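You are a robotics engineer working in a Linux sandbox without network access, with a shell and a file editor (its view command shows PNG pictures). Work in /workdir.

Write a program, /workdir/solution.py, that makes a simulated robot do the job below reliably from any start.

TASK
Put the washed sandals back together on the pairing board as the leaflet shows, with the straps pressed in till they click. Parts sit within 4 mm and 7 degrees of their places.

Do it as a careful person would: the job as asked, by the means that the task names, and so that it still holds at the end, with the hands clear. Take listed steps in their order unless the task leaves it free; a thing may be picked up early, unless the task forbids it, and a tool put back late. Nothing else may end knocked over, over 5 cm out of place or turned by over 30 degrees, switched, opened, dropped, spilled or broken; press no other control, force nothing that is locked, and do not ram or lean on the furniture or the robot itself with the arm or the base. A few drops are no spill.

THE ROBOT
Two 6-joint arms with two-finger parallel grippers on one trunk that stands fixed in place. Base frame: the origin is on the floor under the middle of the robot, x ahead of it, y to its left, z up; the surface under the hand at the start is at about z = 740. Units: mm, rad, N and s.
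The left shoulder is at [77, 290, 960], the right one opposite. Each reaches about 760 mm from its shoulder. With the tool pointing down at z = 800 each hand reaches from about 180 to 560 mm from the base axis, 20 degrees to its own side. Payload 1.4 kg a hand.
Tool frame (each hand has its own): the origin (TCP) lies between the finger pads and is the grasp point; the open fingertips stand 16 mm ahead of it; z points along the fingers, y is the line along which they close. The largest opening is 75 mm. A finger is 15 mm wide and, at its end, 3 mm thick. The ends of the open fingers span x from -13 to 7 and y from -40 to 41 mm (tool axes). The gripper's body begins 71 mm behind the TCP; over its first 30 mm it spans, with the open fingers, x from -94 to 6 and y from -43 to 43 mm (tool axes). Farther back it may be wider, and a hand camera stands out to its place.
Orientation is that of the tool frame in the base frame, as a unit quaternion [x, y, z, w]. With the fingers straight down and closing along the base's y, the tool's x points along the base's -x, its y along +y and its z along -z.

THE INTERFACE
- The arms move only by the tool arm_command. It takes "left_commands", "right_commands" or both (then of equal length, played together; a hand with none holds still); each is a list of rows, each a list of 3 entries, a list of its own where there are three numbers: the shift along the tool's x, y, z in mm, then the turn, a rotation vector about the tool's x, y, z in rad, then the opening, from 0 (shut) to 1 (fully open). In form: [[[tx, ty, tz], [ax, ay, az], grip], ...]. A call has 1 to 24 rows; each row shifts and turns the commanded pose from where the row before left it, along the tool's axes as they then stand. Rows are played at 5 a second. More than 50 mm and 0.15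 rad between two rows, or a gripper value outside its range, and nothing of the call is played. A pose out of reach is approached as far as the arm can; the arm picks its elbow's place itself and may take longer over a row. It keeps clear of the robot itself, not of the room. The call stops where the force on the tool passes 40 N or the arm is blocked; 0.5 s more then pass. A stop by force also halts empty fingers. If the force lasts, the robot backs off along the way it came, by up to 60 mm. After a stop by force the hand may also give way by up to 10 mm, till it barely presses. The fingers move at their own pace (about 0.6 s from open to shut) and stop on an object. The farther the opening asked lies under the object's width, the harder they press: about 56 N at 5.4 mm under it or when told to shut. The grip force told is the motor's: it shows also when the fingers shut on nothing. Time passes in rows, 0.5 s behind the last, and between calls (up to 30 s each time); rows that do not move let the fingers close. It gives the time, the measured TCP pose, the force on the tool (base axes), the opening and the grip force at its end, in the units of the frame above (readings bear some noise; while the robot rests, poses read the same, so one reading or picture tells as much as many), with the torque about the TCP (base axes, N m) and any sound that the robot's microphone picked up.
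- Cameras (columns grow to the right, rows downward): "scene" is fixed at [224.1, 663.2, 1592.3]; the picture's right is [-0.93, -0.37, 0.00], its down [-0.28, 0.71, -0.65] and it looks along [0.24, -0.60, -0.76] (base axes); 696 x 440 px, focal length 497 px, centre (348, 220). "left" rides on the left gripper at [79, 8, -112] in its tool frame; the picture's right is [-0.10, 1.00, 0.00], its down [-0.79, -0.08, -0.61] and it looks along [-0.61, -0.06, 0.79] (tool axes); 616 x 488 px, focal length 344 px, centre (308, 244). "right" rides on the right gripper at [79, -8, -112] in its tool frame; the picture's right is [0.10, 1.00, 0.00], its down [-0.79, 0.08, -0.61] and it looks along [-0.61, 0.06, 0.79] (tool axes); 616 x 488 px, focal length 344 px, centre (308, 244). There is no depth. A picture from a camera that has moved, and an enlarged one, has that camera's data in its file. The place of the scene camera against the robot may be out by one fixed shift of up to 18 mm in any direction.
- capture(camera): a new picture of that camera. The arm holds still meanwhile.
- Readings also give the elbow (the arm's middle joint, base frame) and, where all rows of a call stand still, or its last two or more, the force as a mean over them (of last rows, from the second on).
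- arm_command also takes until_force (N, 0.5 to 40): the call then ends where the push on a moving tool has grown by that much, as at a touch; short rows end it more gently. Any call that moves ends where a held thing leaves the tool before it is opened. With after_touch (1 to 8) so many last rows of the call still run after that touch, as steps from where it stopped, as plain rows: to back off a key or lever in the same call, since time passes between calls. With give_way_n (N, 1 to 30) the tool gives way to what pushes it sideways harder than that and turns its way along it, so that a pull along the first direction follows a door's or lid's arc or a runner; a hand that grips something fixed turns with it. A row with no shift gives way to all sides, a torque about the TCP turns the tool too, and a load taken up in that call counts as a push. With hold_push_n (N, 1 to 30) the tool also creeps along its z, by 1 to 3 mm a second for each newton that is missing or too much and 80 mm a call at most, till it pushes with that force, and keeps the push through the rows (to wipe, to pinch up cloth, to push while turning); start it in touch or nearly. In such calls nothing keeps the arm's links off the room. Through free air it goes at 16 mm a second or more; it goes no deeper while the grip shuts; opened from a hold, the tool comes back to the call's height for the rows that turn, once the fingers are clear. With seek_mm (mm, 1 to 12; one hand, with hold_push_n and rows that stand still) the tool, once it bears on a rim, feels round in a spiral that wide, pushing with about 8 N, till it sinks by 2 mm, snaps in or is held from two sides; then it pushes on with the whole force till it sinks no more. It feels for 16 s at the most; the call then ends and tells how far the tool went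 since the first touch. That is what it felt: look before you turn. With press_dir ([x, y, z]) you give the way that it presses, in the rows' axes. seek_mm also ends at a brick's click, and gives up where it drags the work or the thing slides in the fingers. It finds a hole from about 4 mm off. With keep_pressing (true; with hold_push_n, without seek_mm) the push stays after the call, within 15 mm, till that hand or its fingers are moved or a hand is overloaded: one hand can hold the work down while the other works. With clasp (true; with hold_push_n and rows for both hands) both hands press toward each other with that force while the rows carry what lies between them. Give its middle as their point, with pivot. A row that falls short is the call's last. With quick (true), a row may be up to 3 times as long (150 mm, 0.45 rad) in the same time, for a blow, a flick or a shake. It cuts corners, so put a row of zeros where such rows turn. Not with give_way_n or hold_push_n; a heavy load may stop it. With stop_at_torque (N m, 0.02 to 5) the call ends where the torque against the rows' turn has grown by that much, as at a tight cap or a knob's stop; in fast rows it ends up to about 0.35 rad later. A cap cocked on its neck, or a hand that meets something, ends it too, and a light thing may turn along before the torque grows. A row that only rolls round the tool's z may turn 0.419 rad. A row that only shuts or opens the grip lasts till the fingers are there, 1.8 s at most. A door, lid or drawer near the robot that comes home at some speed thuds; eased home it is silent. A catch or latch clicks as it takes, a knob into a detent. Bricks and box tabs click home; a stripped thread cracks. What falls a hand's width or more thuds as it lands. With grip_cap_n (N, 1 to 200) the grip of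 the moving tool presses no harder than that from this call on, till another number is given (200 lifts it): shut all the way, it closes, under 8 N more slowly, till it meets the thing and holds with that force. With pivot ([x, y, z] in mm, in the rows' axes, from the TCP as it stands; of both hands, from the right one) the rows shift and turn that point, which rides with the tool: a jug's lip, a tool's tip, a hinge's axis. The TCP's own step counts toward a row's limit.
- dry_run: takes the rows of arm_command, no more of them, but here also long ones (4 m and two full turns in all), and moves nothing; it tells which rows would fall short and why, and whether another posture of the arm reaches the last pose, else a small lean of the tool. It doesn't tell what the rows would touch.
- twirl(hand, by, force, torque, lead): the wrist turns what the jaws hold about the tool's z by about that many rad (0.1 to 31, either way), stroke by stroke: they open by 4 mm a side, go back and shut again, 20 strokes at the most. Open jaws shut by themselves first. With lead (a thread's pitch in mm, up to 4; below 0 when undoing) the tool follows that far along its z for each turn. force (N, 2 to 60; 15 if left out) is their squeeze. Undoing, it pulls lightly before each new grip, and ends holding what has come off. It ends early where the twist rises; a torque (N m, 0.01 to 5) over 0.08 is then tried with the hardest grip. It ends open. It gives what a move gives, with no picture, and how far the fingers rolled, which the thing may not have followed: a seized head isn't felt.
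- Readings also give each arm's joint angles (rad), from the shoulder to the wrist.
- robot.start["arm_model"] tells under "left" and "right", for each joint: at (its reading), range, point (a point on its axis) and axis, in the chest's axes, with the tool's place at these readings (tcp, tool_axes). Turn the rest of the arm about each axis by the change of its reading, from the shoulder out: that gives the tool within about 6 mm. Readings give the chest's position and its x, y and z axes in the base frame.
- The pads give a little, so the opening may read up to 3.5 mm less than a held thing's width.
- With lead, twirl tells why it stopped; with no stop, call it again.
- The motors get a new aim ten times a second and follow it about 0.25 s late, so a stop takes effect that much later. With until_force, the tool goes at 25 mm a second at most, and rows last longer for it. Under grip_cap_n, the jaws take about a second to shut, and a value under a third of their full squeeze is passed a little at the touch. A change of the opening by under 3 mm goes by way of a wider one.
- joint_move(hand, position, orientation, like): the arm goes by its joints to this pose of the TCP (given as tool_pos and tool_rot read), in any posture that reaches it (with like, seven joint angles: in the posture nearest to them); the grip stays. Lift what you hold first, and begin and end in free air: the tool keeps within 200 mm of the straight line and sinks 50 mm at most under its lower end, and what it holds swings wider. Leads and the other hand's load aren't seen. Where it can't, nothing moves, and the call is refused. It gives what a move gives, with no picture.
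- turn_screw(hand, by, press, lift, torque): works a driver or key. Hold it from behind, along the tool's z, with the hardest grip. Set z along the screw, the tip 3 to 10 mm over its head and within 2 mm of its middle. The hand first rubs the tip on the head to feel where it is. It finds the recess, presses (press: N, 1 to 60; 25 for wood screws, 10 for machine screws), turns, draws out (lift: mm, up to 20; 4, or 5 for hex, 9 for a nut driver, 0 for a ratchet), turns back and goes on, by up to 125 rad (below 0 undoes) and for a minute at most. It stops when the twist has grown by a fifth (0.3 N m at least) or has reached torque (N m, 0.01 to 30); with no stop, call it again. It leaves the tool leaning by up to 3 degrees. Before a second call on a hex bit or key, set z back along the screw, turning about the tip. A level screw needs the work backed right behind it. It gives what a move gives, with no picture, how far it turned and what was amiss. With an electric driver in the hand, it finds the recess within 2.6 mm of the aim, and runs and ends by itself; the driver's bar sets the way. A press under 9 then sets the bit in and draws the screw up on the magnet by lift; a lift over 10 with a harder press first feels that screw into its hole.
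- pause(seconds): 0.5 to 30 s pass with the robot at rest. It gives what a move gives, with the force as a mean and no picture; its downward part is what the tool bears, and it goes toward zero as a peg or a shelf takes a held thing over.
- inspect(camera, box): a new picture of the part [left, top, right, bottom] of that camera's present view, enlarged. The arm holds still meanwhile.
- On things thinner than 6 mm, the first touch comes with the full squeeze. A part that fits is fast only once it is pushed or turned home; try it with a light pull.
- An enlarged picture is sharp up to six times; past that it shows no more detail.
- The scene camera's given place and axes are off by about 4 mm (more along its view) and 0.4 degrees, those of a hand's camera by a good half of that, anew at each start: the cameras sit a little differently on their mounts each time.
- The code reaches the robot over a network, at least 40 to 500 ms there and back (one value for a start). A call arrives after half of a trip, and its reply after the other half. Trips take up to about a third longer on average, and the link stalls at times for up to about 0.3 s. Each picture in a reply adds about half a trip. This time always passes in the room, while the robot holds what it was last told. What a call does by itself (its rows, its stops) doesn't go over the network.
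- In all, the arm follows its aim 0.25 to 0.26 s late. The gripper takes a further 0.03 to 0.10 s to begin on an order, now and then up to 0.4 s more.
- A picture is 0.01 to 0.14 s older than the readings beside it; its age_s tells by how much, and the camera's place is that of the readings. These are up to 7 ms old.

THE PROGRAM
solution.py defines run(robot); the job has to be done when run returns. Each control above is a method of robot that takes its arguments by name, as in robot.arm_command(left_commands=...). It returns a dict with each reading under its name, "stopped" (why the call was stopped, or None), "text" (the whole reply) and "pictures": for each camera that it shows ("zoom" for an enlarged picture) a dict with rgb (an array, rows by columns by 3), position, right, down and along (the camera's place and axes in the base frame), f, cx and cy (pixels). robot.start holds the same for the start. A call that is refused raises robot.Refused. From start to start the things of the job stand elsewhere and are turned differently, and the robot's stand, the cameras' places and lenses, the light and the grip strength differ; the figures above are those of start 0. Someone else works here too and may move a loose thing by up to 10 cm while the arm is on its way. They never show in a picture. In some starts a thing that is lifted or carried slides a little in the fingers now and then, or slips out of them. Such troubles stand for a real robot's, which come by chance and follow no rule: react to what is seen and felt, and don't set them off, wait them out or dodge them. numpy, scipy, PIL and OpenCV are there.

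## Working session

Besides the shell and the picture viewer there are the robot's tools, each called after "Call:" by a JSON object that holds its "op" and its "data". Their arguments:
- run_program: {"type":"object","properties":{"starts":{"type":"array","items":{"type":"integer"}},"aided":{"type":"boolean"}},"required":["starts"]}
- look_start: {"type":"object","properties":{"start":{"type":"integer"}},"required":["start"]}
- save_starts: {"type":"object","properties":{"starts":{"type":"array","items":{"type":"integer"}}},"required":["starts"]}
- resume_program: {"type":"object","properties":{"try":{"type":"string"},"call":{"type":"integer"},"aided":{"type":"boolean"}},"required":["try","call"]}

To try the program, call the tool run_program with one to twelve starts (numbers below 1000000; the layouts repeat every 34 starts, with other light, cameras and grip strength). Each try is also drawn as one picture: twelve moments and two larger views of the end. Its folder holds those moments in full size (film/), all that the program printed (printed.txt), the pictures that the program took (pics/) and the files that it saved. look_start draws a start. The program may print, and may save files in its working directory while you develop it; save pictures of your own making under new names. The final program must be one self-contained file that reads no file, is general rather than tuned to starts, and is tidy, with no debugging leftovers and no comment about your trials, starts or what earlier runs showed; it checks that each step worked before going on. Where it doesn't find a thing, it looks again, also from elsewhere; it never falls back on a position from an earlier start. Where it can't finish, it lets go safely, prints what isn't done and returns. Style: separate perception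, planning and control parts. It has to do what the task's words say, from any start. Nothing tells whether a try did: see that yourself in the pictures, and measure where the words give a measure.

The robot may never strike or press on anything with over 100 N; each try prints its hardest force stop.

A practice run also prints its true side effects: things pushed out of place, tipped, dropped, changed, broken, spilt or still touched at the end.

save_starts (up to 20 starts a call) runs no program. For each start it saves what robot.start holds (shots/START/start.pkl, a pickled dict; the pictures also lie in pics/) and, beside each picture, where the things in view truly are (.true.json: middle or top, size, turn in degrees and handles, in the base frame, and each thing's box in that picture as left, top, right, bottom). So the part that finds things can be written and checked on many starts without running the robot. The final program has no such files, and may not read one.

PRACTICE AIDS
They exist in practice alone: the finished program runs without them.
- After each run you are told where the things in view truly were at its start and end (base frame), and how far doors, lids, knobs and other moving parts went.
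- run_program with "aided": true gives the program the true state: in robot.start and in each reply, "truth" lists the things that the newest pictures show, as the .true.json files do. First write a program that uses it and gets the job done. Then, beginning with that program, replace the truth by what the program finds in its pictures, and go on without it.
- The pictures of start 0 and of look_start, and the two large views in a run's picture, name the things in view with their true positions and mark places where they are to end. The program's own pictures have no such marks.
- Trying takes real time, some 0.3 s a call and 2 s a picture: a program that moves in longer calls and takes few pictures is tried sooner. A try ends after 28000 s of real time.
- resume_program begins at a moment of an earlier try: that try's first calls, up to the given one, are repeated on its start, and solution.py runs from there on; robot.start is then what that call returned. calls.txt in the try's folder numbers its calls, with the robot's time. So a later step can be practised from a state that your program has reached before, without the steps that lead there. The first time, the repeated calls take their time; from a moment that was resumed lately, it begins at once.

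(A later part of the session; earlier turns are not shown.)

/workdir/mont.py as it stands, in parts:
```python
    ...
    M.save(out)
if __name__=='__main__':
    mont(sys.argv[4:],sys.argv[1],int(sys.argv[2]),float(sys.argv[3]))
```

View /workdir/tmp/a.png

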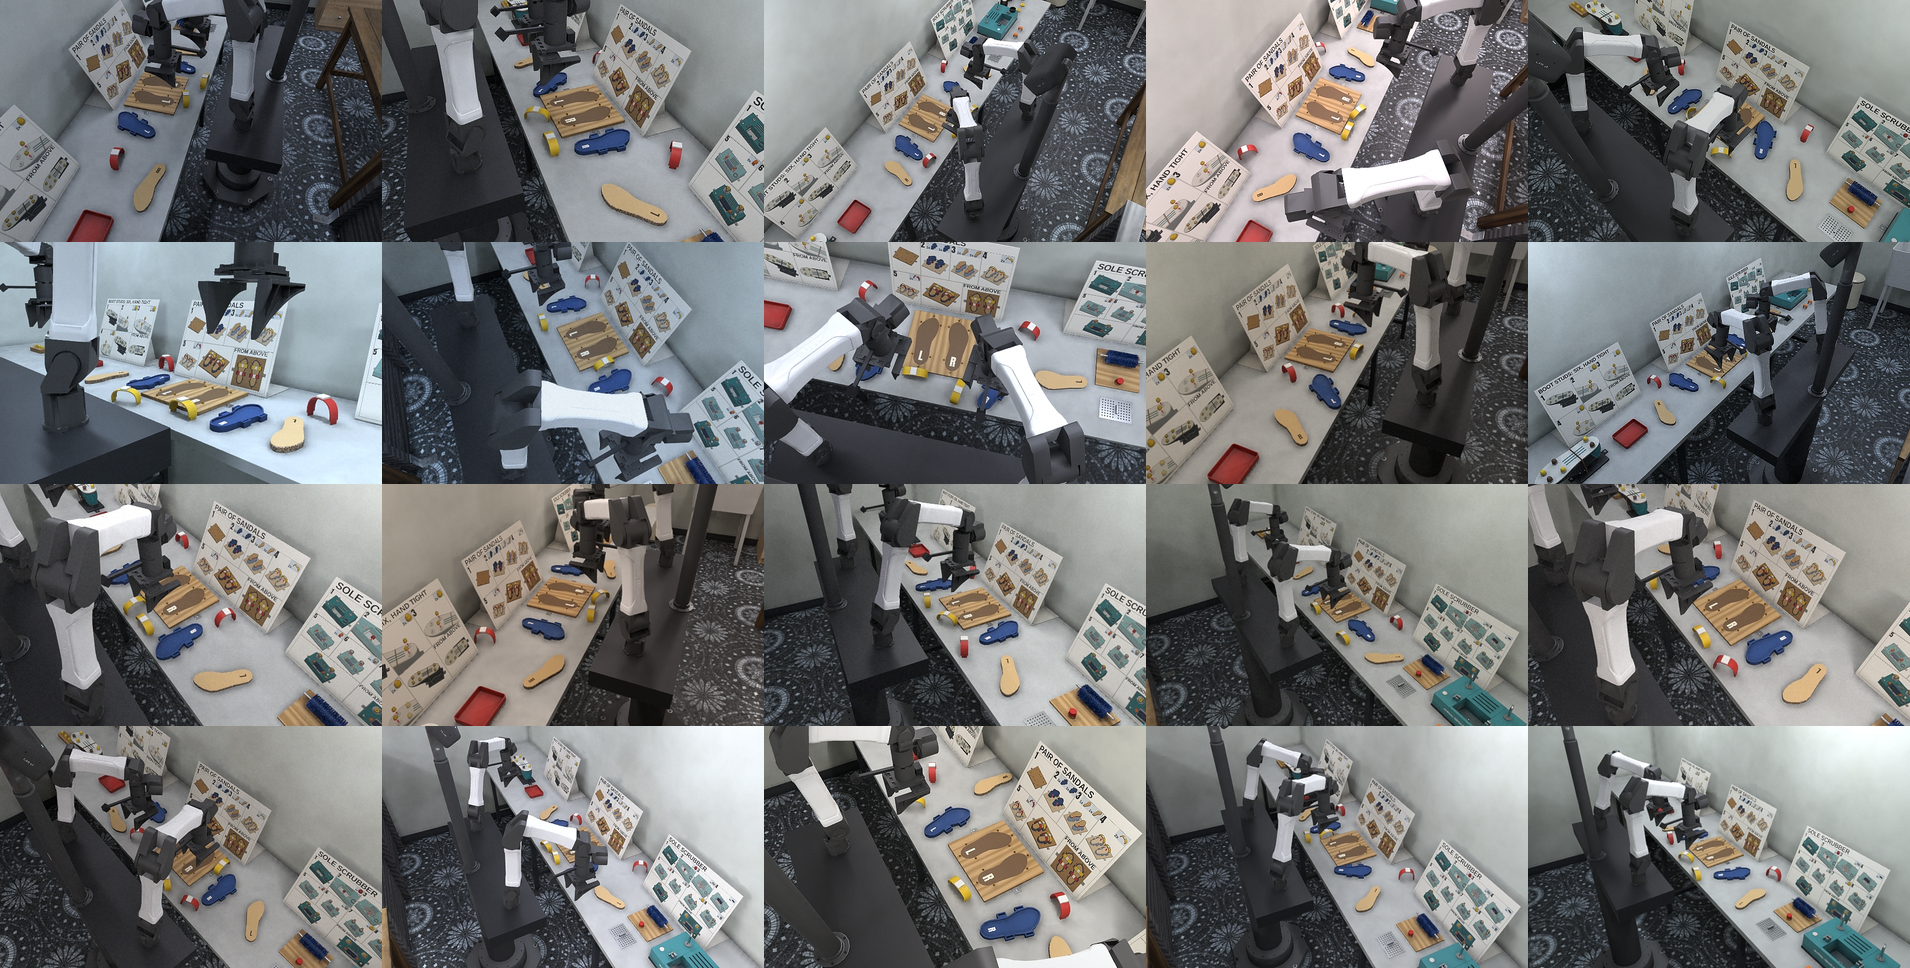

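```bash
cd /workdir; cat > chk.py <<'E'
import pickle,numpy as np
np.set_printoptions(precision=4,suppress=True,linewidth=200)
for h in ('left','right'):
    A=[];B=[]
    for s in range(40):
        d=pickle.load(open(f'shots/{s}/start.pkl','rb'))
        m=d['arm_model'][h];p=d['pictures'][h]
        R=np.array(m['tool_axes']).T; t=np.array(m['tcp'])+[0,0,960]
        A.append(np.r_[R.T@(p['position']-t),R.T@p['right'],R.T@p['down'],R.T@p['along']])
        P=np.array(m['point']);X=np.array(m['axis']);q=m['at']
        W=P[5]+X[5]*((P[6]-P[5])@X[5])
        up=P[3]-P[1];fo=P[4]-P[3];li=W-P[4]
        r=(P[1]-P[0])*[1,1,0];r0=np.linalg.norm(r);r=np.cross(X[1],[0,0,1])
        ang=lambda v:np.arctan2(v@r,v[2])%(2*np.pi)
        B.append(np.r_[P[0],r0,np.linalg.norm(up),np.linalg.norm(fo),np.linalg.norm(li),R.T@(m['tcp']-W),np.sin(ang(up)-q[1]),ang(fo)-q[1]-q[3],ang(li)-q[1]-q[3]-q[4]])
    print(h,np.mean(A,0),np.std(A,0),np.mean(B,0),np.std(B,0),sep='\n')
E
python3 chk.py
```

```text
left
[  79.4476    7.9132 -111.7295   -0.0977    0.9952    0.0001   -0.787    -0.0771   -0.6121   -0.6092   -0.0599    0.7908]
[0.768  0.7817 0.1174 0.001  0.0001 0.001  0.0005 0.0009 0.0007 0.0007 0.0011 0.0005]
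[ 60.     300.     -40.9     20.0047 263.9908 252.2494  73.9986  43.9824  -0.0092 166.2998  -0.      -0.2402   0.0003]
[0.     0.     0.     0.0298 0.0281 0.034  0.042  0.0366 0.0394 0.0402 0.0002 0.0002 0.0004]
right
[  79.4685   -7.8574 -111.6554    0.0974    0.9953    0.0001   -0.787     0.077    -0.6121   -0.6092    0.0595    0.7908]
[0.4682 0.3442 0.1055 0.001  0.0001 0.001  0.0005 0.0009 0.0006 0.0006 0.0011 0.0005]
[  60.     -300.      -40.9      20.003   263.9957  252.2437   73.9984   43.993    -0.0111  166.2984   -0.       -0.2402    0.0001]
[0.     0.     0.     0.0297 0.0278 0.0406 0.0464 0.0407 0.0386 0.0445 0.0002 0.0002 0.0006]
```

```bash
cd /workdir; mkdir -p src; cat > src/a_geom.py <<'E'
import cv2
import numpy as np
from scipy import ndimage
from scipy.spatial.transform import Rotation

# ======================================================================================
# Geometry. Poses are 4 x 4 matrices, lengths are mm, angles rad.
# ======================================================================================

UP = np.array([0.0, 0.0, 1.0])
TABLE_Z = 740.0
HANDS = ("left", "right")
SIDE = {"left": 1.0, "right": -1.0}
OTHER = {"left": "right", "right": "left"}


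def pose(shift=(0, 0, 0), turn=(0, 0, 0)):
    """The pose with this place and this rotation vector."""
    T = np.eye(4)
    T[:3, :3] = cv2.Rodrigues(np.array(turn, float))[0]
    T[:3, 3] = shift
    return T


def flat_pose(x, y, z, yaw):
    return pose((x, y, z), (0, 0, yaw))


def inv(T):
    out = np.zeros_like(T)
    out[..., :3, :3] = np.swapaxes(T[..., :3, :3], -1, -2)
    out[..., :3, 3] = -np.einsum("...ji,...j->...i", T[..., :3, :3], T[..., :3, 3])
    out[..., 3, 3] = 1.0
    return out


def apply(T, points):
    return np.asarray(points, float) @ T[:3, :3].T + T[:3, 3]


def shifted(T, shift):
    out = T.copy()
    out[..., :3, 3] += shift
    return out


def turn_of(T):
    return Rotation.from_matrix(T[:3, :3]).as_rotvec()


def yaw_of(T):
    return np.arctan2(T[1, 0] - T[0, 1], T[0, 0] + T[1, 1])


def tilt_of(T):
    return np.arccos(np.clip(T[2, 2], -1, 1))


def norm(v):
    return np.linalg.norm(v, axis=-1)


def unit(v):
    return v / np.maximum(norm(v), 1e-9)[..., None]


def wrap(angle):
    return (angle + np.pi) % (2 * np.pi) - np.pi


def between(A, B, share):
    """The pose that lies this share of the straight way from A to B."""
    T = A @ pose(turn=share * turn_of(inv(A) @ B))
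    T[:3, 3] = A[:3, 3] + share * (B[:3, 3] - A[:3, 3])
    return T


# ======================================================================================
# The arm. Joints: heading, shoulder, elbow, wrist pitch, wrist swing, roll.
# ======================================================================================

ARM_BASE = {hand: np.array([60.0, 300.0 * SIDE[hand], 960.0]) for hand in HANDS}
SHOULDER_OUT, UPPER_ARM, FOREARM, FOREARM_BEND, WRIST_LINK = 20.0, 264.0, 252.24, 0.2402, 74.0
TCP_FROM_WRIST = np.array([44.0, 0.0, 166.3])
JOINT_LOW = np.array([-2.5, -1.53, 0.25, -1.535, -1.53, -2.059])
JOINT_HIGH = np.array([2.5, 2.05, 3.05, 1.535, 1.53, 2.059])


def joints_from_reading(hand, angles):
    s = SIDE[hand]
    return np.array([-s * angles[0], angles[1], angles[3], angles[4], s * (angles[5] - np.pi / 2), -s * angles[6]])


def arm_frames(hand, q):
    """The tool's pose, and a point on each joint's axis with that axis."""
    out = np.array([np.cos(q[0]), np.sin(q[0]), 0.0])
    across = np.array([-out[1], out[0], 0.0])

    def link(angle):
        return np.sin(angle) * out + np.cos(angle) * UP

    pitch = q[1] + q[2] + q[3]
    shoulder = ARM_BASE[hand] + SHOULDER_OUT * out
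    elbow = shoulder + UPPER_ARM * link(q[1])
    forearm_end = elbow + FOREARM * link(q[1] + q[2] - FOREARM_BEND)
    wrist = forearm_end + WRIST_LINK * link(pitch)
    back = link(pitch + np.pi / 2)
    z = np.cos(q[4]) * link(pitch) + np.sin(q[4]) * across
    side = np.cos(q[4]) * across - np.sin(q[4]) * link(pitch)
    T = np.eye(4)
    T[:3, 0] = np.cos(q[5]) * back + np.sin(q[5]) * side
    T[:3, 1] = np.cos(q[5]) * side - np.sin(q[5]) * back
    T[:3, 2] = z
    T[:3, 3] = wrist + T[:3, :3] @ TCP_FROM_WRIST
    points = np.array([ARM_BASE[hand], shoulder, elbow, forearm_end, wrist, wrist])
    return T, points, np.array([UP, across, across, across, -back, z])


def tool_pose(hand, q):
    return arm_frames(hand, q)[0]


def jacobian(hand, q, point=None):
    """How a point that rides with the tool shifts (mm) and turns (rad) with each joint."""
    T, points, axes = arm_frames(hand, q)
    point = T[:3, 3] if point is None else point
    return np.vstack([np.cross(axes, point - points).T, axes.T])


def solve_joints(hand, T):
    """Joint angles for one tool pose or a stack of them, and the reach left over in mm."""
    R = T[..., :3, :3]
    x, z = R[..., 0], R[..., 2]
    wrist = T[..., :3, 3] - R @ TCP_FROM_WRIST - ARM_BASE[hand]
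    heading = np.arctan2(wrist[..., 1], wrist[..., 0])
    c, s = np.cos(heading), np.sin(heading)
    swing = np.arcsin(np.clip(c * z[..., 1] - s * z[..., 0], -1, 1))
    pitch = np.arctan2(c * z[..., 0] + s * z[..., 1], z[..., 2]) % (2 * np.pi)
    sp, cp = np.sin(pitch), np.cos(pitch)
    out = np.hypot(wrist[..., 0], wrist[..., 1]) - SHOULDER_OUT - WRIST_LINK * sp
    up = wrist[..., 2] - WRIST_LINK * cp
    span = np.hypot(out, up)
    bend = np.arccos(np.clip((span ** 2 - UPPER_ARM ** 2 - FOREARM ** 2) / (2 * UPPER_ARM * FOREARM), -1, 1))
    shoulder = np.arctan2(out, up) - np.arctan2(FOREARM * np.sin(bend), UPPER_ARM + FOREARM * np.cos(bend))
    elbow = bend + FOREARM_BEND
    x_out, x_across = c * x[..., 0] + s * x[..., 1], c * x[..., 1] - s * x[..., 0]
    roll = np.arctan2(np.cos(swing) * x_across - np.sin(swing) * (sp * x_out + cp * x[..., 2]),
                      cp * x_out - sp * x[..., 2])
    q = np.stack([heading, shoulder, elbow, pitch - shoulder - elbow, swing, roll], -1)
    return q, UPPER_ARM + FOREARM - span


def joint_room(q):
    """How far the nearest joint is from the end of its range."""
    return np.minimum(q - JOINT_LOW, JOINT_HIGH - q).min(-1)


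def hand_down(place, yaw=0.0, lean=0.0):
    """A tool pose with the fingers down, heading along yaw and leaning ahead by lean."""
    return pose(place, (0, 0, yaw)) @ pose(turn=(0, np.pi - lean, 0))


E
cat > chk.py <<'E'
exec(open('src/a_geom.py').read())
import re,pickle
np.set_printoptions(precision=4,suppress=True,linewidth=200)
for l in open('runs/006_start0/printed.txt').readlines()[-8:-2]:
    a=[eval(x) for x in re.findall(r'\[[^\]]*\]',l)]
    q=joints_from_reading('left',a[2]);T=tool_pose('left',q)
    print(T[:3,3]-a[0],(Rotation.from_quat(a[1]).inv()*Rotation.from_matrix(T[:3,:3])).as_rotvec(),solve_joints('left',T)[0]-q)
for s in (1,5,8):
  d=pickle.load(open(f'shots/{s}/start.pkl','rb'))
  for h in HANDS:
    m=d['arm_model'][h];q=joints_from_reading(h,m['at']);T=tool_pose(h,q)
    print(h,q[4],T[:3,3]-m['tcp'],abs(T[:3,:3]-np.array(m['tool_axes']).T).max())
q=np.array([.3,.5,1.2,.7,.6,-1.]);J=jacobian('left',q);T=tool_pose('left',q);print(solve_joints('left',T))
for i in range(6):
    T2=tool_pose('left',q+1e-5*np.eye(6)[i]);print(abs(np.r_[T2[:3,3]-T[:3,3],turn_of(T2@inv(T))]/1e-5-J[:,i]).max())
E
python3 chk.py
```

```text
[ 0.2115 -0.1488  0.0259] [ 0.0001 -0.0018 -0.    ] [ 0.  0. -0. -0. -0.  0.]
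[-0.2173  0.1731 -0.1486] [-0.0008  0.0024 -0.0009] [-0. -0.  0. -0.  0.  0.]
[-0.0284  0.0513  0.3005] [0.0006 0.0001 0.0017] [ 0.  0.  0. -0.  0.  0.]
[-0.0332  0.1748 -0.0033] [0.0005 0.0004 0.0007] [ 0. -0.  0.  0.  0.  0.]
[0.1458 0.0205 0.1048] [ 0.0005  0.0002 -0.002 ] [0. 0. 0. 0. 0. 0.]
[-0.0503  0.0382 -0.4617] [ 0.0006  0.0013 -0.001 ] [ 0.  0.  0. -0. -0.  0.]
left 0.006453673205103483 [  0.04    -0.0132 959.9755] 0.0001921594016932402
right 0.009946326794896487 [ -0.0095  -0.0214 960.0083] 9.997776039635982e-05
left 0.0008736732051033425 [ -0.0103   0.016  959.9978] 0.00014768520357964342
right 0.011696326794896628 [  0.0156   0.0356 960.0237] 7.356060458766842e-05
left 0.004533673205103339 [ -0.0285   0.0062 959.9382] 0.0001452228174490082
right -0.011343673205103544 [  0.0309   0.0004 959.9981] 8.513193713342512e-05
(array([ 0.3,  0.5,  1.2,  0.7,  0.6, -1. ]), np.float64(58.28171781270203))
0.0024692836511519545
0.002467357374570156
0.0018627722860742324
0.0009362415418081582
0.0005831092868859855
0.0001573672906882706
```

```bash
cd /workdir; cat > src/x_probe.py <<'E'
import pickle
CAM={'left':np.array([79.5,7.85,-111.7]),'right':np.array([79.5,-7.85,-111.7])}
LOG=[]
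class PArm:
    def __init__(s,robot,hand):
        s.robot,s.hand=robot,hand; s.read(robot.start); s.cmd=s.T.copy(); s.grip=1.0
    def read(s,r):
        h=s.hand; s.r=r; s.q=joints_from_reading(h,r[h+'_joint angles']); s.T=tool_pose(h,s.q); s.T[:3,3]=r[h+'_tool_pos']
    def play(s,poses,**kw):
        for k in range(0,len(poses),24):
            rows=[]
            for T in poses[k:k+24]:
                D=inv(s.cmd)@T; rows.append([D[:3,3].tolist(),turn_of(D).tolist(),s.grip]); s.cmd=T
            r=s.robot.arm_command(**{s.hand+'_commands':rows},**kw); s.read(r)
            LOG.append(dict(kind='move',hand=s.hand,cmd=s.cmd,q=s.q,T=s.T,F=r[s.hand+'_contact_force'],M=r[s.hand+'_ft_torque'],Fm=r.get(s.hand+'_mean force'),w=r[s.hand+'_gripper_width']))
            if r['stopped']: print('STOP',r['stopped']); return r
        return r
    def go(s,T,still=2):
        q0=solve_joints(s.hand,s.cmd)[0]; q1,room=solve_joints(s.hand,T)
        if room<5 or joint_room(q1)<0.03: print('unreachable',T[:3,3].round(),round(room),q1.round(2)); return False
        for n in range(1,200):
            P=[tool_pose(s.hand,q0+(q1-q0)*i/n) for i in range(n+1)]
            if all(norm(a[:3,3]-b[:3,3])<40 and norm(turn_of(inv(a)@b))<0.14 for a,b in zip(P,P[1:])): break
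        s.play(P[1:]+[P[-1]]*still); return True
    def snap(s,tag,box=None):
        r=s.robot.capture(camera=s.hand) if box is None else s.robot.inspect(camera=s.hand,box=box)
        p=list(r['pictures'].values())[0]
        LOG.append(dict(kind='pic',tag=tag,hand=s.hand,q=s.q,T=s.T,cmd=s.cmd,pic=p,truth=r.get('truth'),w=s.r[s.hand+'_gripper_width']))
    def view(s,P,yaw,lean,D,roll=0,ang=16.5):
        T=hand_down((0,0,0),np.radians(yaw),np.radians(lean))@pose(turn=(np.radians(roll),0,0)); a=np.radians(ang)
        T[:3,3]=np.array(P)-T[:3,:3]@(D*np.array([-np.sin(a),0,np.cos(a)])+CAM[s.hand])
        if T[2,3]<845: print('low',T[2,3]); return False
        return s.go(T)
E
cat > src/x_run.py <<'E'
def run(robot):
    L=PArm(robot,'left');R=PArm(robot,'right')
    R.go(hand_down((300,-420,980)))
    for tag,P,y0 in (('soleL',(449,226,750),-16),('bedR',(367,426,750),0),('red',(503,405,772),-31),('yellow',(285,121,764),-18)):
        for yaw,lean in ((y0-90,-10),(y0-90,20),(y0-45,15),(y0,-12),(y0,25),(y0+45,15),(y0+90,-10),(y0+90,20)):
            big=tag in('soleL','bedR')
            if L.view(P,yaw,lean,(300 if big else 260)+max(lean,0)*2,ang=22 if big else 16.5):
                L.snap(tag,[148,10,468,264] if big else [218,40,398,183])
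    L.go(hand_down((330,150,950)))
    for A,s in ((L,1),(R,-1)):
        for yaw,lean,roll,D in ((0,0,0,330),(-30,-10,0,300),(-60,0,0,300),(-90,0,0,300),(-90,20,0,300),(-90,0,15,280),(-120,0,10,280),(-45,25,0,330),(0,25,0,330),(0,10,20,300),(0,10,-20,300),(30,10,0,300),(60,0,0,300),(70,0,-20,300),(0,0,0,240),(0,0,0,330)):
            if A.view((480,-5+s*30,752),s*yaw,lean,D,s*roll,ang=20): A.snap('board')
        A.go(hand_down((300,s*420,980)))
    for tag,P,y0 in (('soleR',(401,-201,750),12),('bedL',(451,-341,750),-13)):
        for yaw,lean in ((y0-85,0),(y0,-10),(y0+85,0)):
            if R.view(P,yaw,lean,300,ang=22): R.snap(tag,[148,10,468,264])
    for A in (L,R):
        A.go(hand_down((480,SIDE[A.hand]*300,1020),0,1.2))
        for g in (1,0.7,0.37,0):
            A.grip=g; A.play([A.cmd]*3); A.snap('fingers')
            if g in (0.37,): A.snap('fingers',[208,160,408,318])
    pickle.dump(LOG,open('log.pkl','wb'))
E
cat src/a_geom.py src/x_probe.py src/x_run.py > solution.py
```

```text
(no output)
```

Call:
{"op": "run_program", "data": {"starts": [6], "aided": true}}

```text
start 6: the program ran to its end; ended at 196 s after 105 calls; force stops 0; side effects: none; picture: runs/007_start6/film.png
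truly, at the start (base frame, mm): left sandal sole middle [449.0, 226.0, 748.0], turned -16.0 degrees; left cork footbed middle [451.0, -341.0, 747.0], turned 167.0 degrees; right sandal sole middle [401.0, -201.0, 748.0], turned -168.0 degrees; right cork footbed middle [367.0, 426.0, 747.0], turned 88.0 degrees; yellow toe strap middle [285.0, 121.0, 764.0], turned 162.0 degrees; red instep strap middle [503.0, 405.0, 772.0], turned -121.0 degrees; yellow toe strap middle [293.0, -14.0, 764.0], turned 167.0 degrees; red instep strap middle [667.0, -353.0, 772.0], turned 172.0 degrees; leaflet middle [669.0, -5.0, 883.0], turned -89.0 degrees
truly, at the end (base frame, mm): left sandal sole middle [449.0, 226.0, 748.0], turned -16.0 degrees; left cork footbed middle [451.0, -341.0, 747.0], turned 167.0 degrees; right sandal sole middle [401.0, -201.0, 748.0], turned -168.0 degrees; right cork footbed middle [367.0, 426.0, 747.0], turned 88.0 degrees; red instep strap middle [503.0, 405.0, 772.0], turned -121.0 degrees; yellow toe strap middle [293.0, -14.0, 764.0], turned 167.0 degrees; red instep strap middle [667.0, -353.0, 772.0], turned 172.0 degrees; leaflet middle [669.0, -5.0, 883.0], turned -89.0 degrees; leaflet middle [668.0, -640.0, 883.0], turned -90.0 degrees; leaflet middle [669.0, 650.0, 883.0], turned -90.0 degrees; red scrap tray middle [440.0, 650.0, 752.0], turned -90.0 degrees
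unreachable [449. 218. 920.] 10 [-0.22  1.    0.64  1.71  0.01  0.06]
unreachable [359. 541. 925.] 73 [ 0.71  0.56  1.32  1.5  -0.26  2.31]
unreachable [481. 384. 907.] 118 [0.06 0.44 1.62 0.98 0.14 2.18]
unreachable [530. 465. 935.] -39 [ 0.36  1.17  0.24  2.01 -0.21  2.5 ]
unreachable [528. 381. 905.] -40 [0.08 1.26 0.24 1.82 0.12 0.61]
unreachable [525. 426. 907.] -39 [ 0.36  1.25  0.24  1.79 -0.11 -0.66]
unreachable [272.  56. 927.] 128 [-0.89  0.3   1.68  1.36  0.29 -2.18]
unreachable [447.  17. 950.] -30 [-0.58  1.13  0.24  1.77  0.   -0.58]
unreachable [482.  15. 924.] -89 [-0.59  1.25  0.24  1.83 -0.01 -0.06]
unreachable [462.  41. 922.] -21 [-0.61  1.18  0.24  1.72 -0.    0.44]
unreachable [472.  48. 922.] -12 [-0.62  1.18  0.24  1.72 -0.    0.95]
unreachable [512.  41. 900.] -86 [-0.55  1.28  0.24  1.85 -0.14  1.04]
unreachable [504.  30. 902.] -57 [-0.63  1.25  0.24  1.82 -0.02  1.47]
unreachable [430. -41. 903.] -57 [-0.8   1.26  0.24  1.79  0.36 -0.86]
unreachable [475.   1. 922.] -13 [-0.54  1.18  0.24  1.72  0.   -1.59]
unreachable [534. -19. 909.] -131 [-0.5   1.3   0.24  1.95 -0.05 -1.71]
unreachable [477.  17. 866.] -25 [-0.55  1.3   0.24  1.6   0.   -0.55]
unreachable [447.  17. 950.] -30 [-0.58  1.13  0.24  1.77  0.   -0.58]
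unreachable [447. -27. 950.] -25 [ 0.56  1.13  0.24  1.77 -0.    0.56]
unreachable [482. -25. 924.] -84 [0.57 1.24 0.24 1.83 0.01 0.05]
unreachable [462. -51. 922.] -16 [ 0.6   1.18  0.24  1.72  0.   -0.45]
unreachable [472. -58. 922.] -6 [ 0.61  1.17  0.24  1.73  0.   -0.96]
unreachable [512. -51. 900.] -81 [ 0.53  1.28  0.24  1.85  0.13 -1.05]
unreachable [504. -40. 902.] -51 [ 0.61  1.25  0.24  1.83  0.02 -1.49]
unreachable [430.  31. 903.] -49 [ 0.79  1.25  0.24  1.79 -0.37  0.84]
unreachable [475. -11. 922.] -8 [ 0.52  1.17  0.24  1.73 -0.    1.57]
unreachable [534.   9. 909.] -127 [0.49 1.29 0.24 1.95 0.05 1.7 ]
unreachable [477. -27. 866.] -20 [ 0.53  1.29  0.24  1.61 -0.    0.53]
unreachable [447. -27. 950.] -25 [ 0.56  1.13  0.24  1.77 -0.    0.56]
unreachable [ 449. -333.  920.] 24 [-0.11  0.88  0.85  1.59  0.02  0.12]
```

```bash
cd /workdir; ls runs/007_start6
```

```text
calls.txt
film
film.png
log.pkl
pics
printed.txt
solution.py
```

```bash
cd /workdir; cp runs/007_start6/log.pkl data6.pkl; python3 -c "
import pickle,cv2,numpy as np
from PIL import Image
L=[e for e in pickle.load(open('data6.pkl','rb')) if e['kind']=='pic']
ims=[]
for i,e in enumerate(L):
    a=cv2.resize(e['pic']['rgb'],(231,183),interpolation=cv2.INTER_AREA); cv2.putText(a,str(i),(3,18),0,0.6,(0,255,0),2); ims.append(a)
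while len(ims)%8: ims.append(ims[0]*0)
Image.fromarray(np.vstack([np.hstack(ims[i:i+8]) for i in range(0,len(ims),8)])).save('tmp/a.png')
print({k:v for k,v in L[0]['pic'].items() if k!='rgb'})
"
```

```text
{'position': array([ 460.1,  284.8, 1043.8]), 'right': array([ 0.931 , -0.3645, -0.0221]), 'down': array([-0.3108, -0.8226,  0.4763]), 'along': array([-0.1917, -0.4365, -0.879 ]), 'f': 660.9, 'cx': 308.0, 'cy': 449.6, 'age_s': 0.024}
```

View /workdir/tmp/a.png

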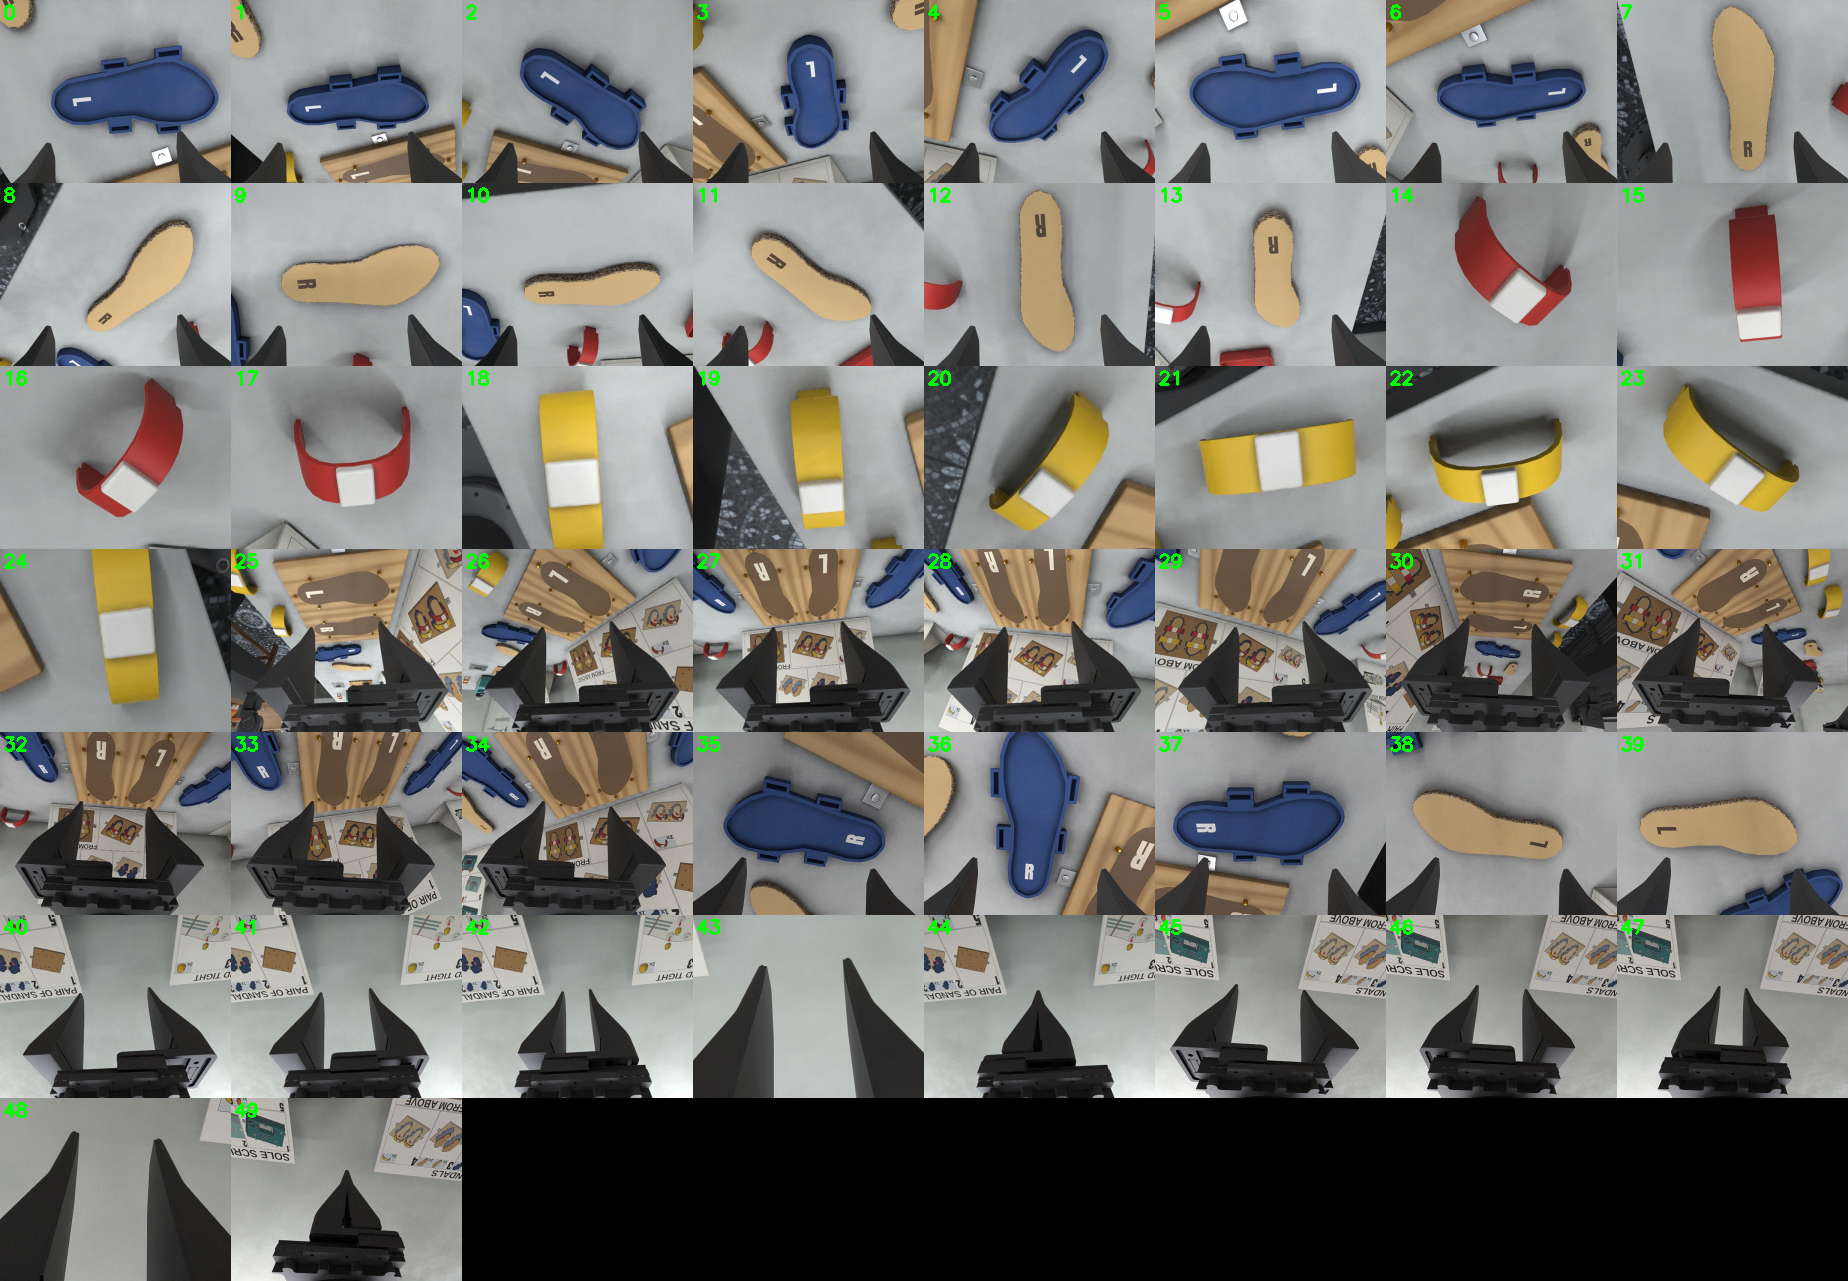

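```bash
cd /workdir; cat > rect.py <<'E'
exec(open('src/a_geom.py').read())
import pickle,json
from PIL import Image
L=[e for e in pickle.load(open('data6.pkl','rb')) if e['kind']=='pic']
def load(f):
    p={k:np.array(v) for k,v in json.load(open(f+'.json')).items()};p['rgb']=np.array(Image.open(f+'.png').convert('RGB'));return p
def rect(p,T,hx,hy,s):
    X,Y=np.meshgrid(np.arange(-hx*s,hx*s)/s,-np.arange(-hy*s,hy*s)/s)
    P=apply(T,np.stack([X,Y,0*X],-1))-p['position'];z=P@p['along']
    im=cv2.remap(p['rgb'],(p['cx']-.5+p['f']*(P@p['right'])/z).astype('f'),(p['cy']-.5+p['f']*(P@p['down'])/z).astype('f'),cv2.INTER_CUBIC)
    im=(255*(im/255.)**0.7).astype(np.uint8)
    for x in range(-hx//10*10+10,hx,10):
        for y in range(-hy//10*10+10,hy,10): cv2.circle(im,(int((x+hx)*s),int((hy-y)*s)),1,(0,255,0) if x and y else (255,0,0),-1)
        if x%20==0: cv2.putText(im,str(x),(int((x+hx)*s)-10,12),0,0.4,(255,0,0))
    for y in range(-hy//10*10+10,hy,10): cv2.putText(im,str(y),(0,int((hy-y)*s)+4),0,0.4,(255,0,0))
    return im
if __name__=='__main__':
    a=rect(load('runs/004_start0/pics/005_zoom'),flat_pose(432,232,756,np.radians(174)),115,60,4.4)
    b=rect(L[0]['pic'],flat_pose(449,226,756,np.radians(-16)),115,60,4.4)
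    c=rect(load('runs/004_start0/pics/004_zoom'),flat_pose(570,9,750,0),132,132,4)
    Image.fromarray(np.hstack([np.vstack([a,b])[:1056],c[:1056]])).save('tmp/a.png')
E
python3 rect.py
```

```text
(no output)
```

View /workdir/tmp/a.png

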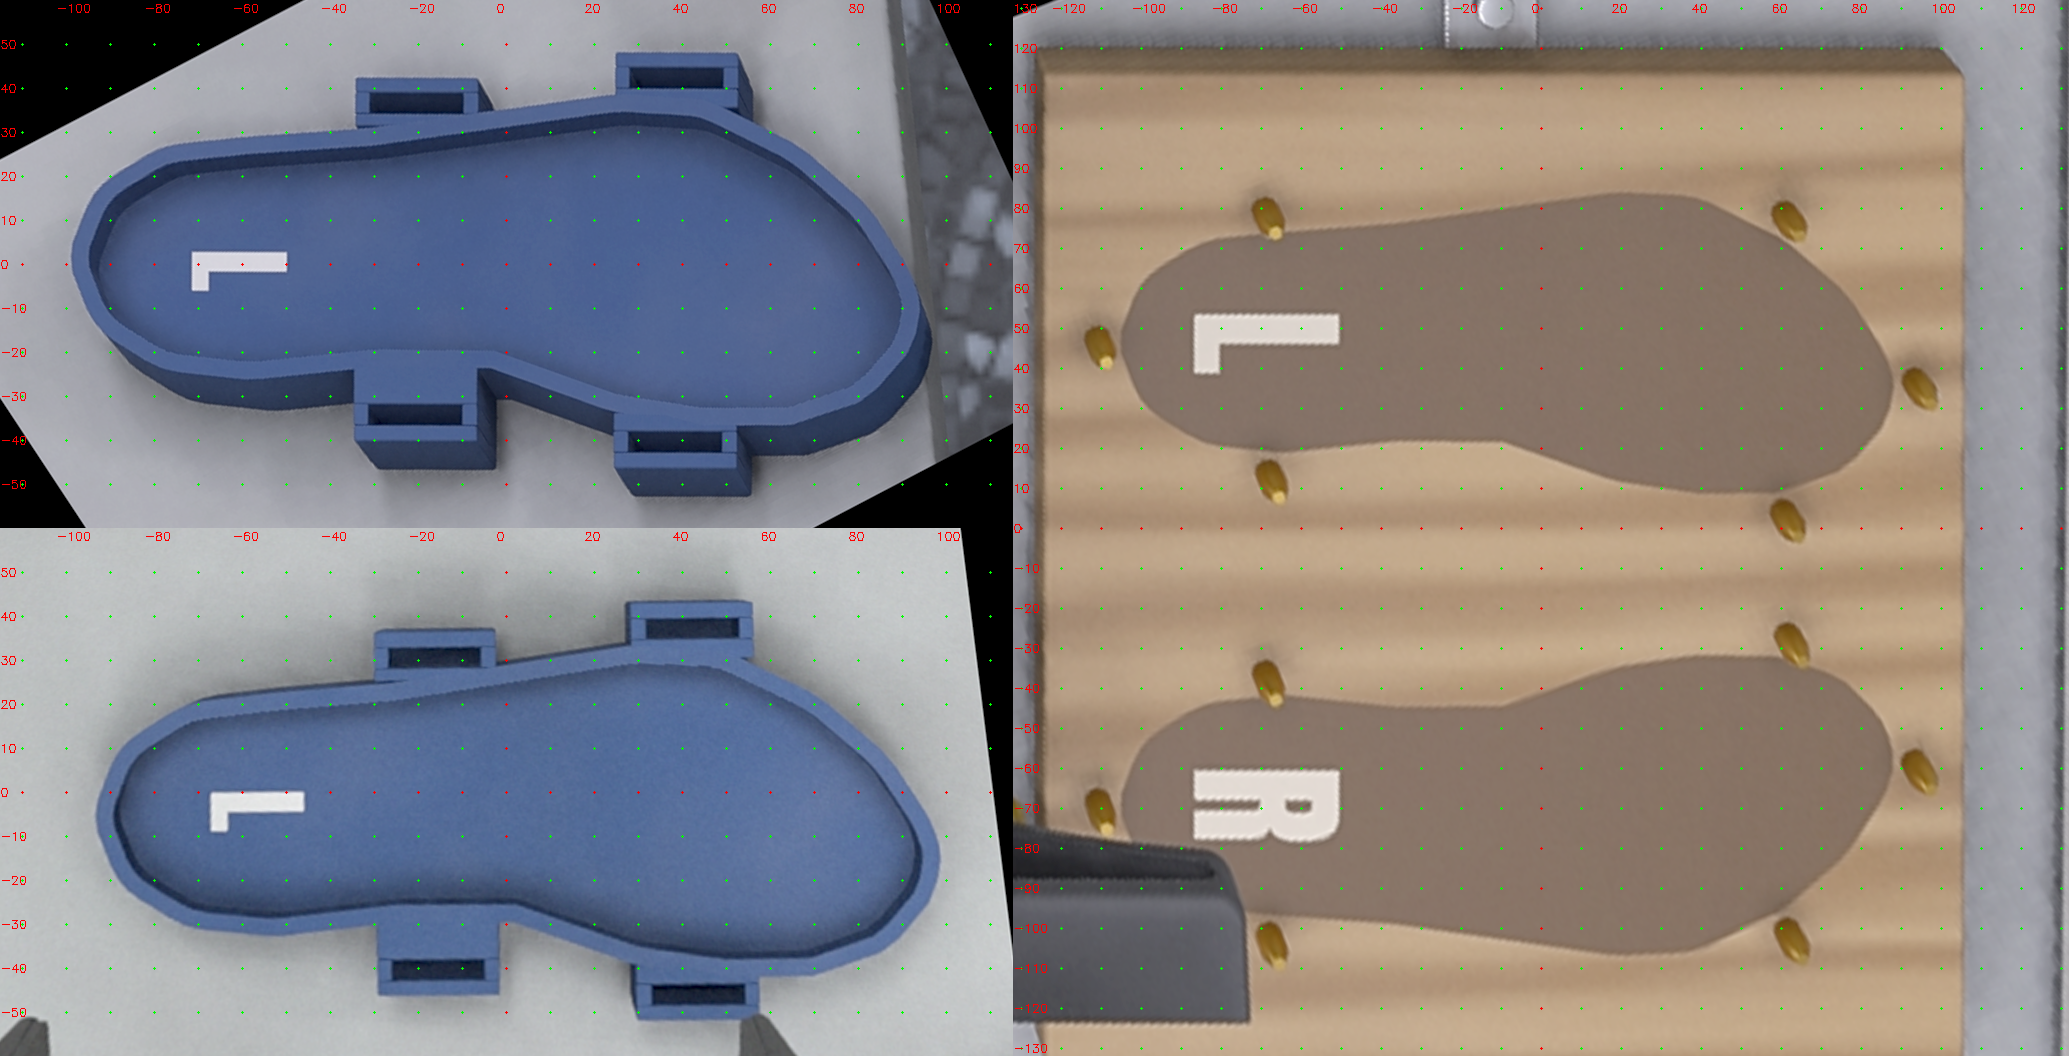

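```bash
cd /workdir; cat > src/x_run.py <<'E'
def run(robot):
    L=PArm(robot,'left');R=PArm(robot,'right')
    R.go(hand_down((300,-420,980)))
    for yaw,lean in ((-60,-10),(-100,0),(-30,10),(30,10)):
        if L.view((440,70,754),yaw,lean,260,ang=25): L.snap('lying',[218,95,398,238])
    for yaw,lean in ((-49,30),(41,30),(0,30),(-80,25)):
        if L.view((622,324,772),yaw,lean,300,ang=30): L.snap('red',[228,135,388,262])
    L.go(hand_down((300,420,980)))
    for yaw,lean in ((38,30),(-52,30),(80,25)):
        if R.view((390,-161,764),yaw,lean,300,ang=30): R.snap('yellow',[228,135,388,262])
    R.go(hand_down((300,-420,980)))
    for A,s in ((L,1),(R,-1)):
        for yaw,lean,roll,D in ((-70,5,0,400),(-90,10,0,400),(-110,10,0,400),(-90,10,-20,400),(-45,5,0,400),(-45,20,0,400),(0,10,20,400),(0,20,0,400),(30,10,30,400),(50,0,30,400),(-90,25,-10,280),(-70,5,0,400)):
            if A.view((545,-45,752),s*yaw,lean,D,s*roll,ang=20): A.snap('board')
        A.go(hand_down((300,s*420,980)))
    pickle.dump(LOG,open('log.pkl','wb'))
E
cat src/a_geom.py src/x_probe.py src/x_run.py > solution.py
```

```text
(no output)
```

Call:
{"op": "run_program", "data": {"starts": [7], "aided": true}}

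```text
start 7: the program ran to its end; ended at 83 s after 49 calls; force stops 0; side effects: none; picture: runs/008_start7/film.png
truly, at the start (base frame, mm): left sandal sole middle [486.0, 164.0, 748.0], turned -3.0 degrees; left cork footbed middle [506.0, -457.0, 747.0], turned -145.0 degrees; right sandal sole middle [570.0, -248.0, 748.0], turned 27.0 degrees; right cork footbed middle [453.0, 387.0, 747.0], turned -129.0 degrees; yellow toe strap middle [440.0, 70.0, 754.0], turned 140.0 degrees; red instep strap middle [622.0, 324.0, 772.0], turned 131.0 degrees; yellow toe strap middle [390.0, -161.0, 764.0], turned 38.0 degrees; red instep strap middle [715.0, -370.0, 772.0], turned 99.0 degrees
truly, at the end (base frame, mm): left sandal sole middle [486.0, 164.0, 748.0], turned -3.0 degrees; left cork footbed middle [506.0, -457.0, 747.0], turned -145.0 degrees; right sandal sole middle [570.0, -248.0, 748.0], turned 27.0 degrees; right cork footbed middle [453.0, 387.0, 747.0], turned -129.0 degrees; yellow toe strap middle [440.0, 70.0, 754.0], turned 140.0 degrees; red instep strap middle [622.0, 324.0, 772.0], turned 131.0 degrees; yellow toe strap middle [390.0, -161.0, 764.0], turned 38.0 degrees; red instep strap middle [715.0, -370.0, 772.0], turned 99.0 degrees; red scrap tray middle [540.0, 600.0, 752.0], turned -90.0 degrees; steel sieve middle [445.0, -685.0, 748.0], turned -90.0 degrees; red drain bung middle [542.0, -685.0, 760.0], turned -90.0 degrees
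unreachable [429.  73. 881.] 4 [-0.62  1.15  0.49  1.66  0.07  0.42]
unreachable [592. 447. 876.] -48 [ 0.32  1.28  0.24  1.69 -0.43  1.74]
unreachable [ 510.   28. 1010.] -85 [-0.58  1.06  0.24  1.77 -0.05  0.64]
unreachable [ 537.   57. 1002.] -74 [-0.49  1.06  0.24  1.76 -0.15  1.07]
unreachable [ 573.   54. 1002.] -103 [-0.47  1.09  0.24  1.79 -0.17  1.45]
unreachable [ 483.    6. 1010.] -79 [-0.62  1.05  0.24  1.76 -0.01  0.17]
unreachable [401. -53. 981.] 1 [-0.83  0.96  0.38  1.55  0.25 -0.8 ]
unreachable [ 510.   28. 1010.] -85 [-0.58  1.06  0.24  1.77 -0.05  0.64]
unreachable [ 510. -118. 1010.] -48 [ 0.43  1.02  0.24  1.82  0.06 -0.79]
unreachable [ 537. -147. 1002.] -44 [ 0.34  1.03  0.24  1.81  0.16 -1.23]
unreachable [ 573. -144. 1002.] -74 [ 0.32  1.06  0.24  1.84  0.17 -1.6 ]
unreachable [ 483.  -96. 1010.] -39 [ 0.47  1.01  0.24  1.8   0.03 -0.32]
unreachable [ 510. -118. 1010.] -48 [ 0.43  1.02  0.24  1.82  0.06 -0.79]
```

```bash
cd /workdir; cp runs/008_start7/log.pkl data7.pkl; python3 -c "
import pickle,cv2,numpy as np
from PIL import Image
L=[e for e in pickle.load(open('data7.pkl','rb')) if e['kind']=='pic']
print([e['tag'] for e in L])
ims=[]
for i,e in enumerate(L[:12]):
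    a=cv2.resize(e['pic']['rgb'],(462,366),interpolation=cv2.INTER_AREA); cv2.putText(a,str(i),(3,18),0,0.6,(0,255,0),2); ims.append(a)
Image.fromarray(np.vstack([np.hstack(ims[i:i+4]) for i in range(0,len(ims),4)])).save('tmp/a.png')
"
```

```text
['lying', 'lying', 'lying', 'red', 'red', 'red', 'yellow', 'yellow', 'yellow', 'board', 'board', 'board', 'board', 'board', 'board', 'board', 'board', 'board', 'board', 'board', 'board', 'board']
```

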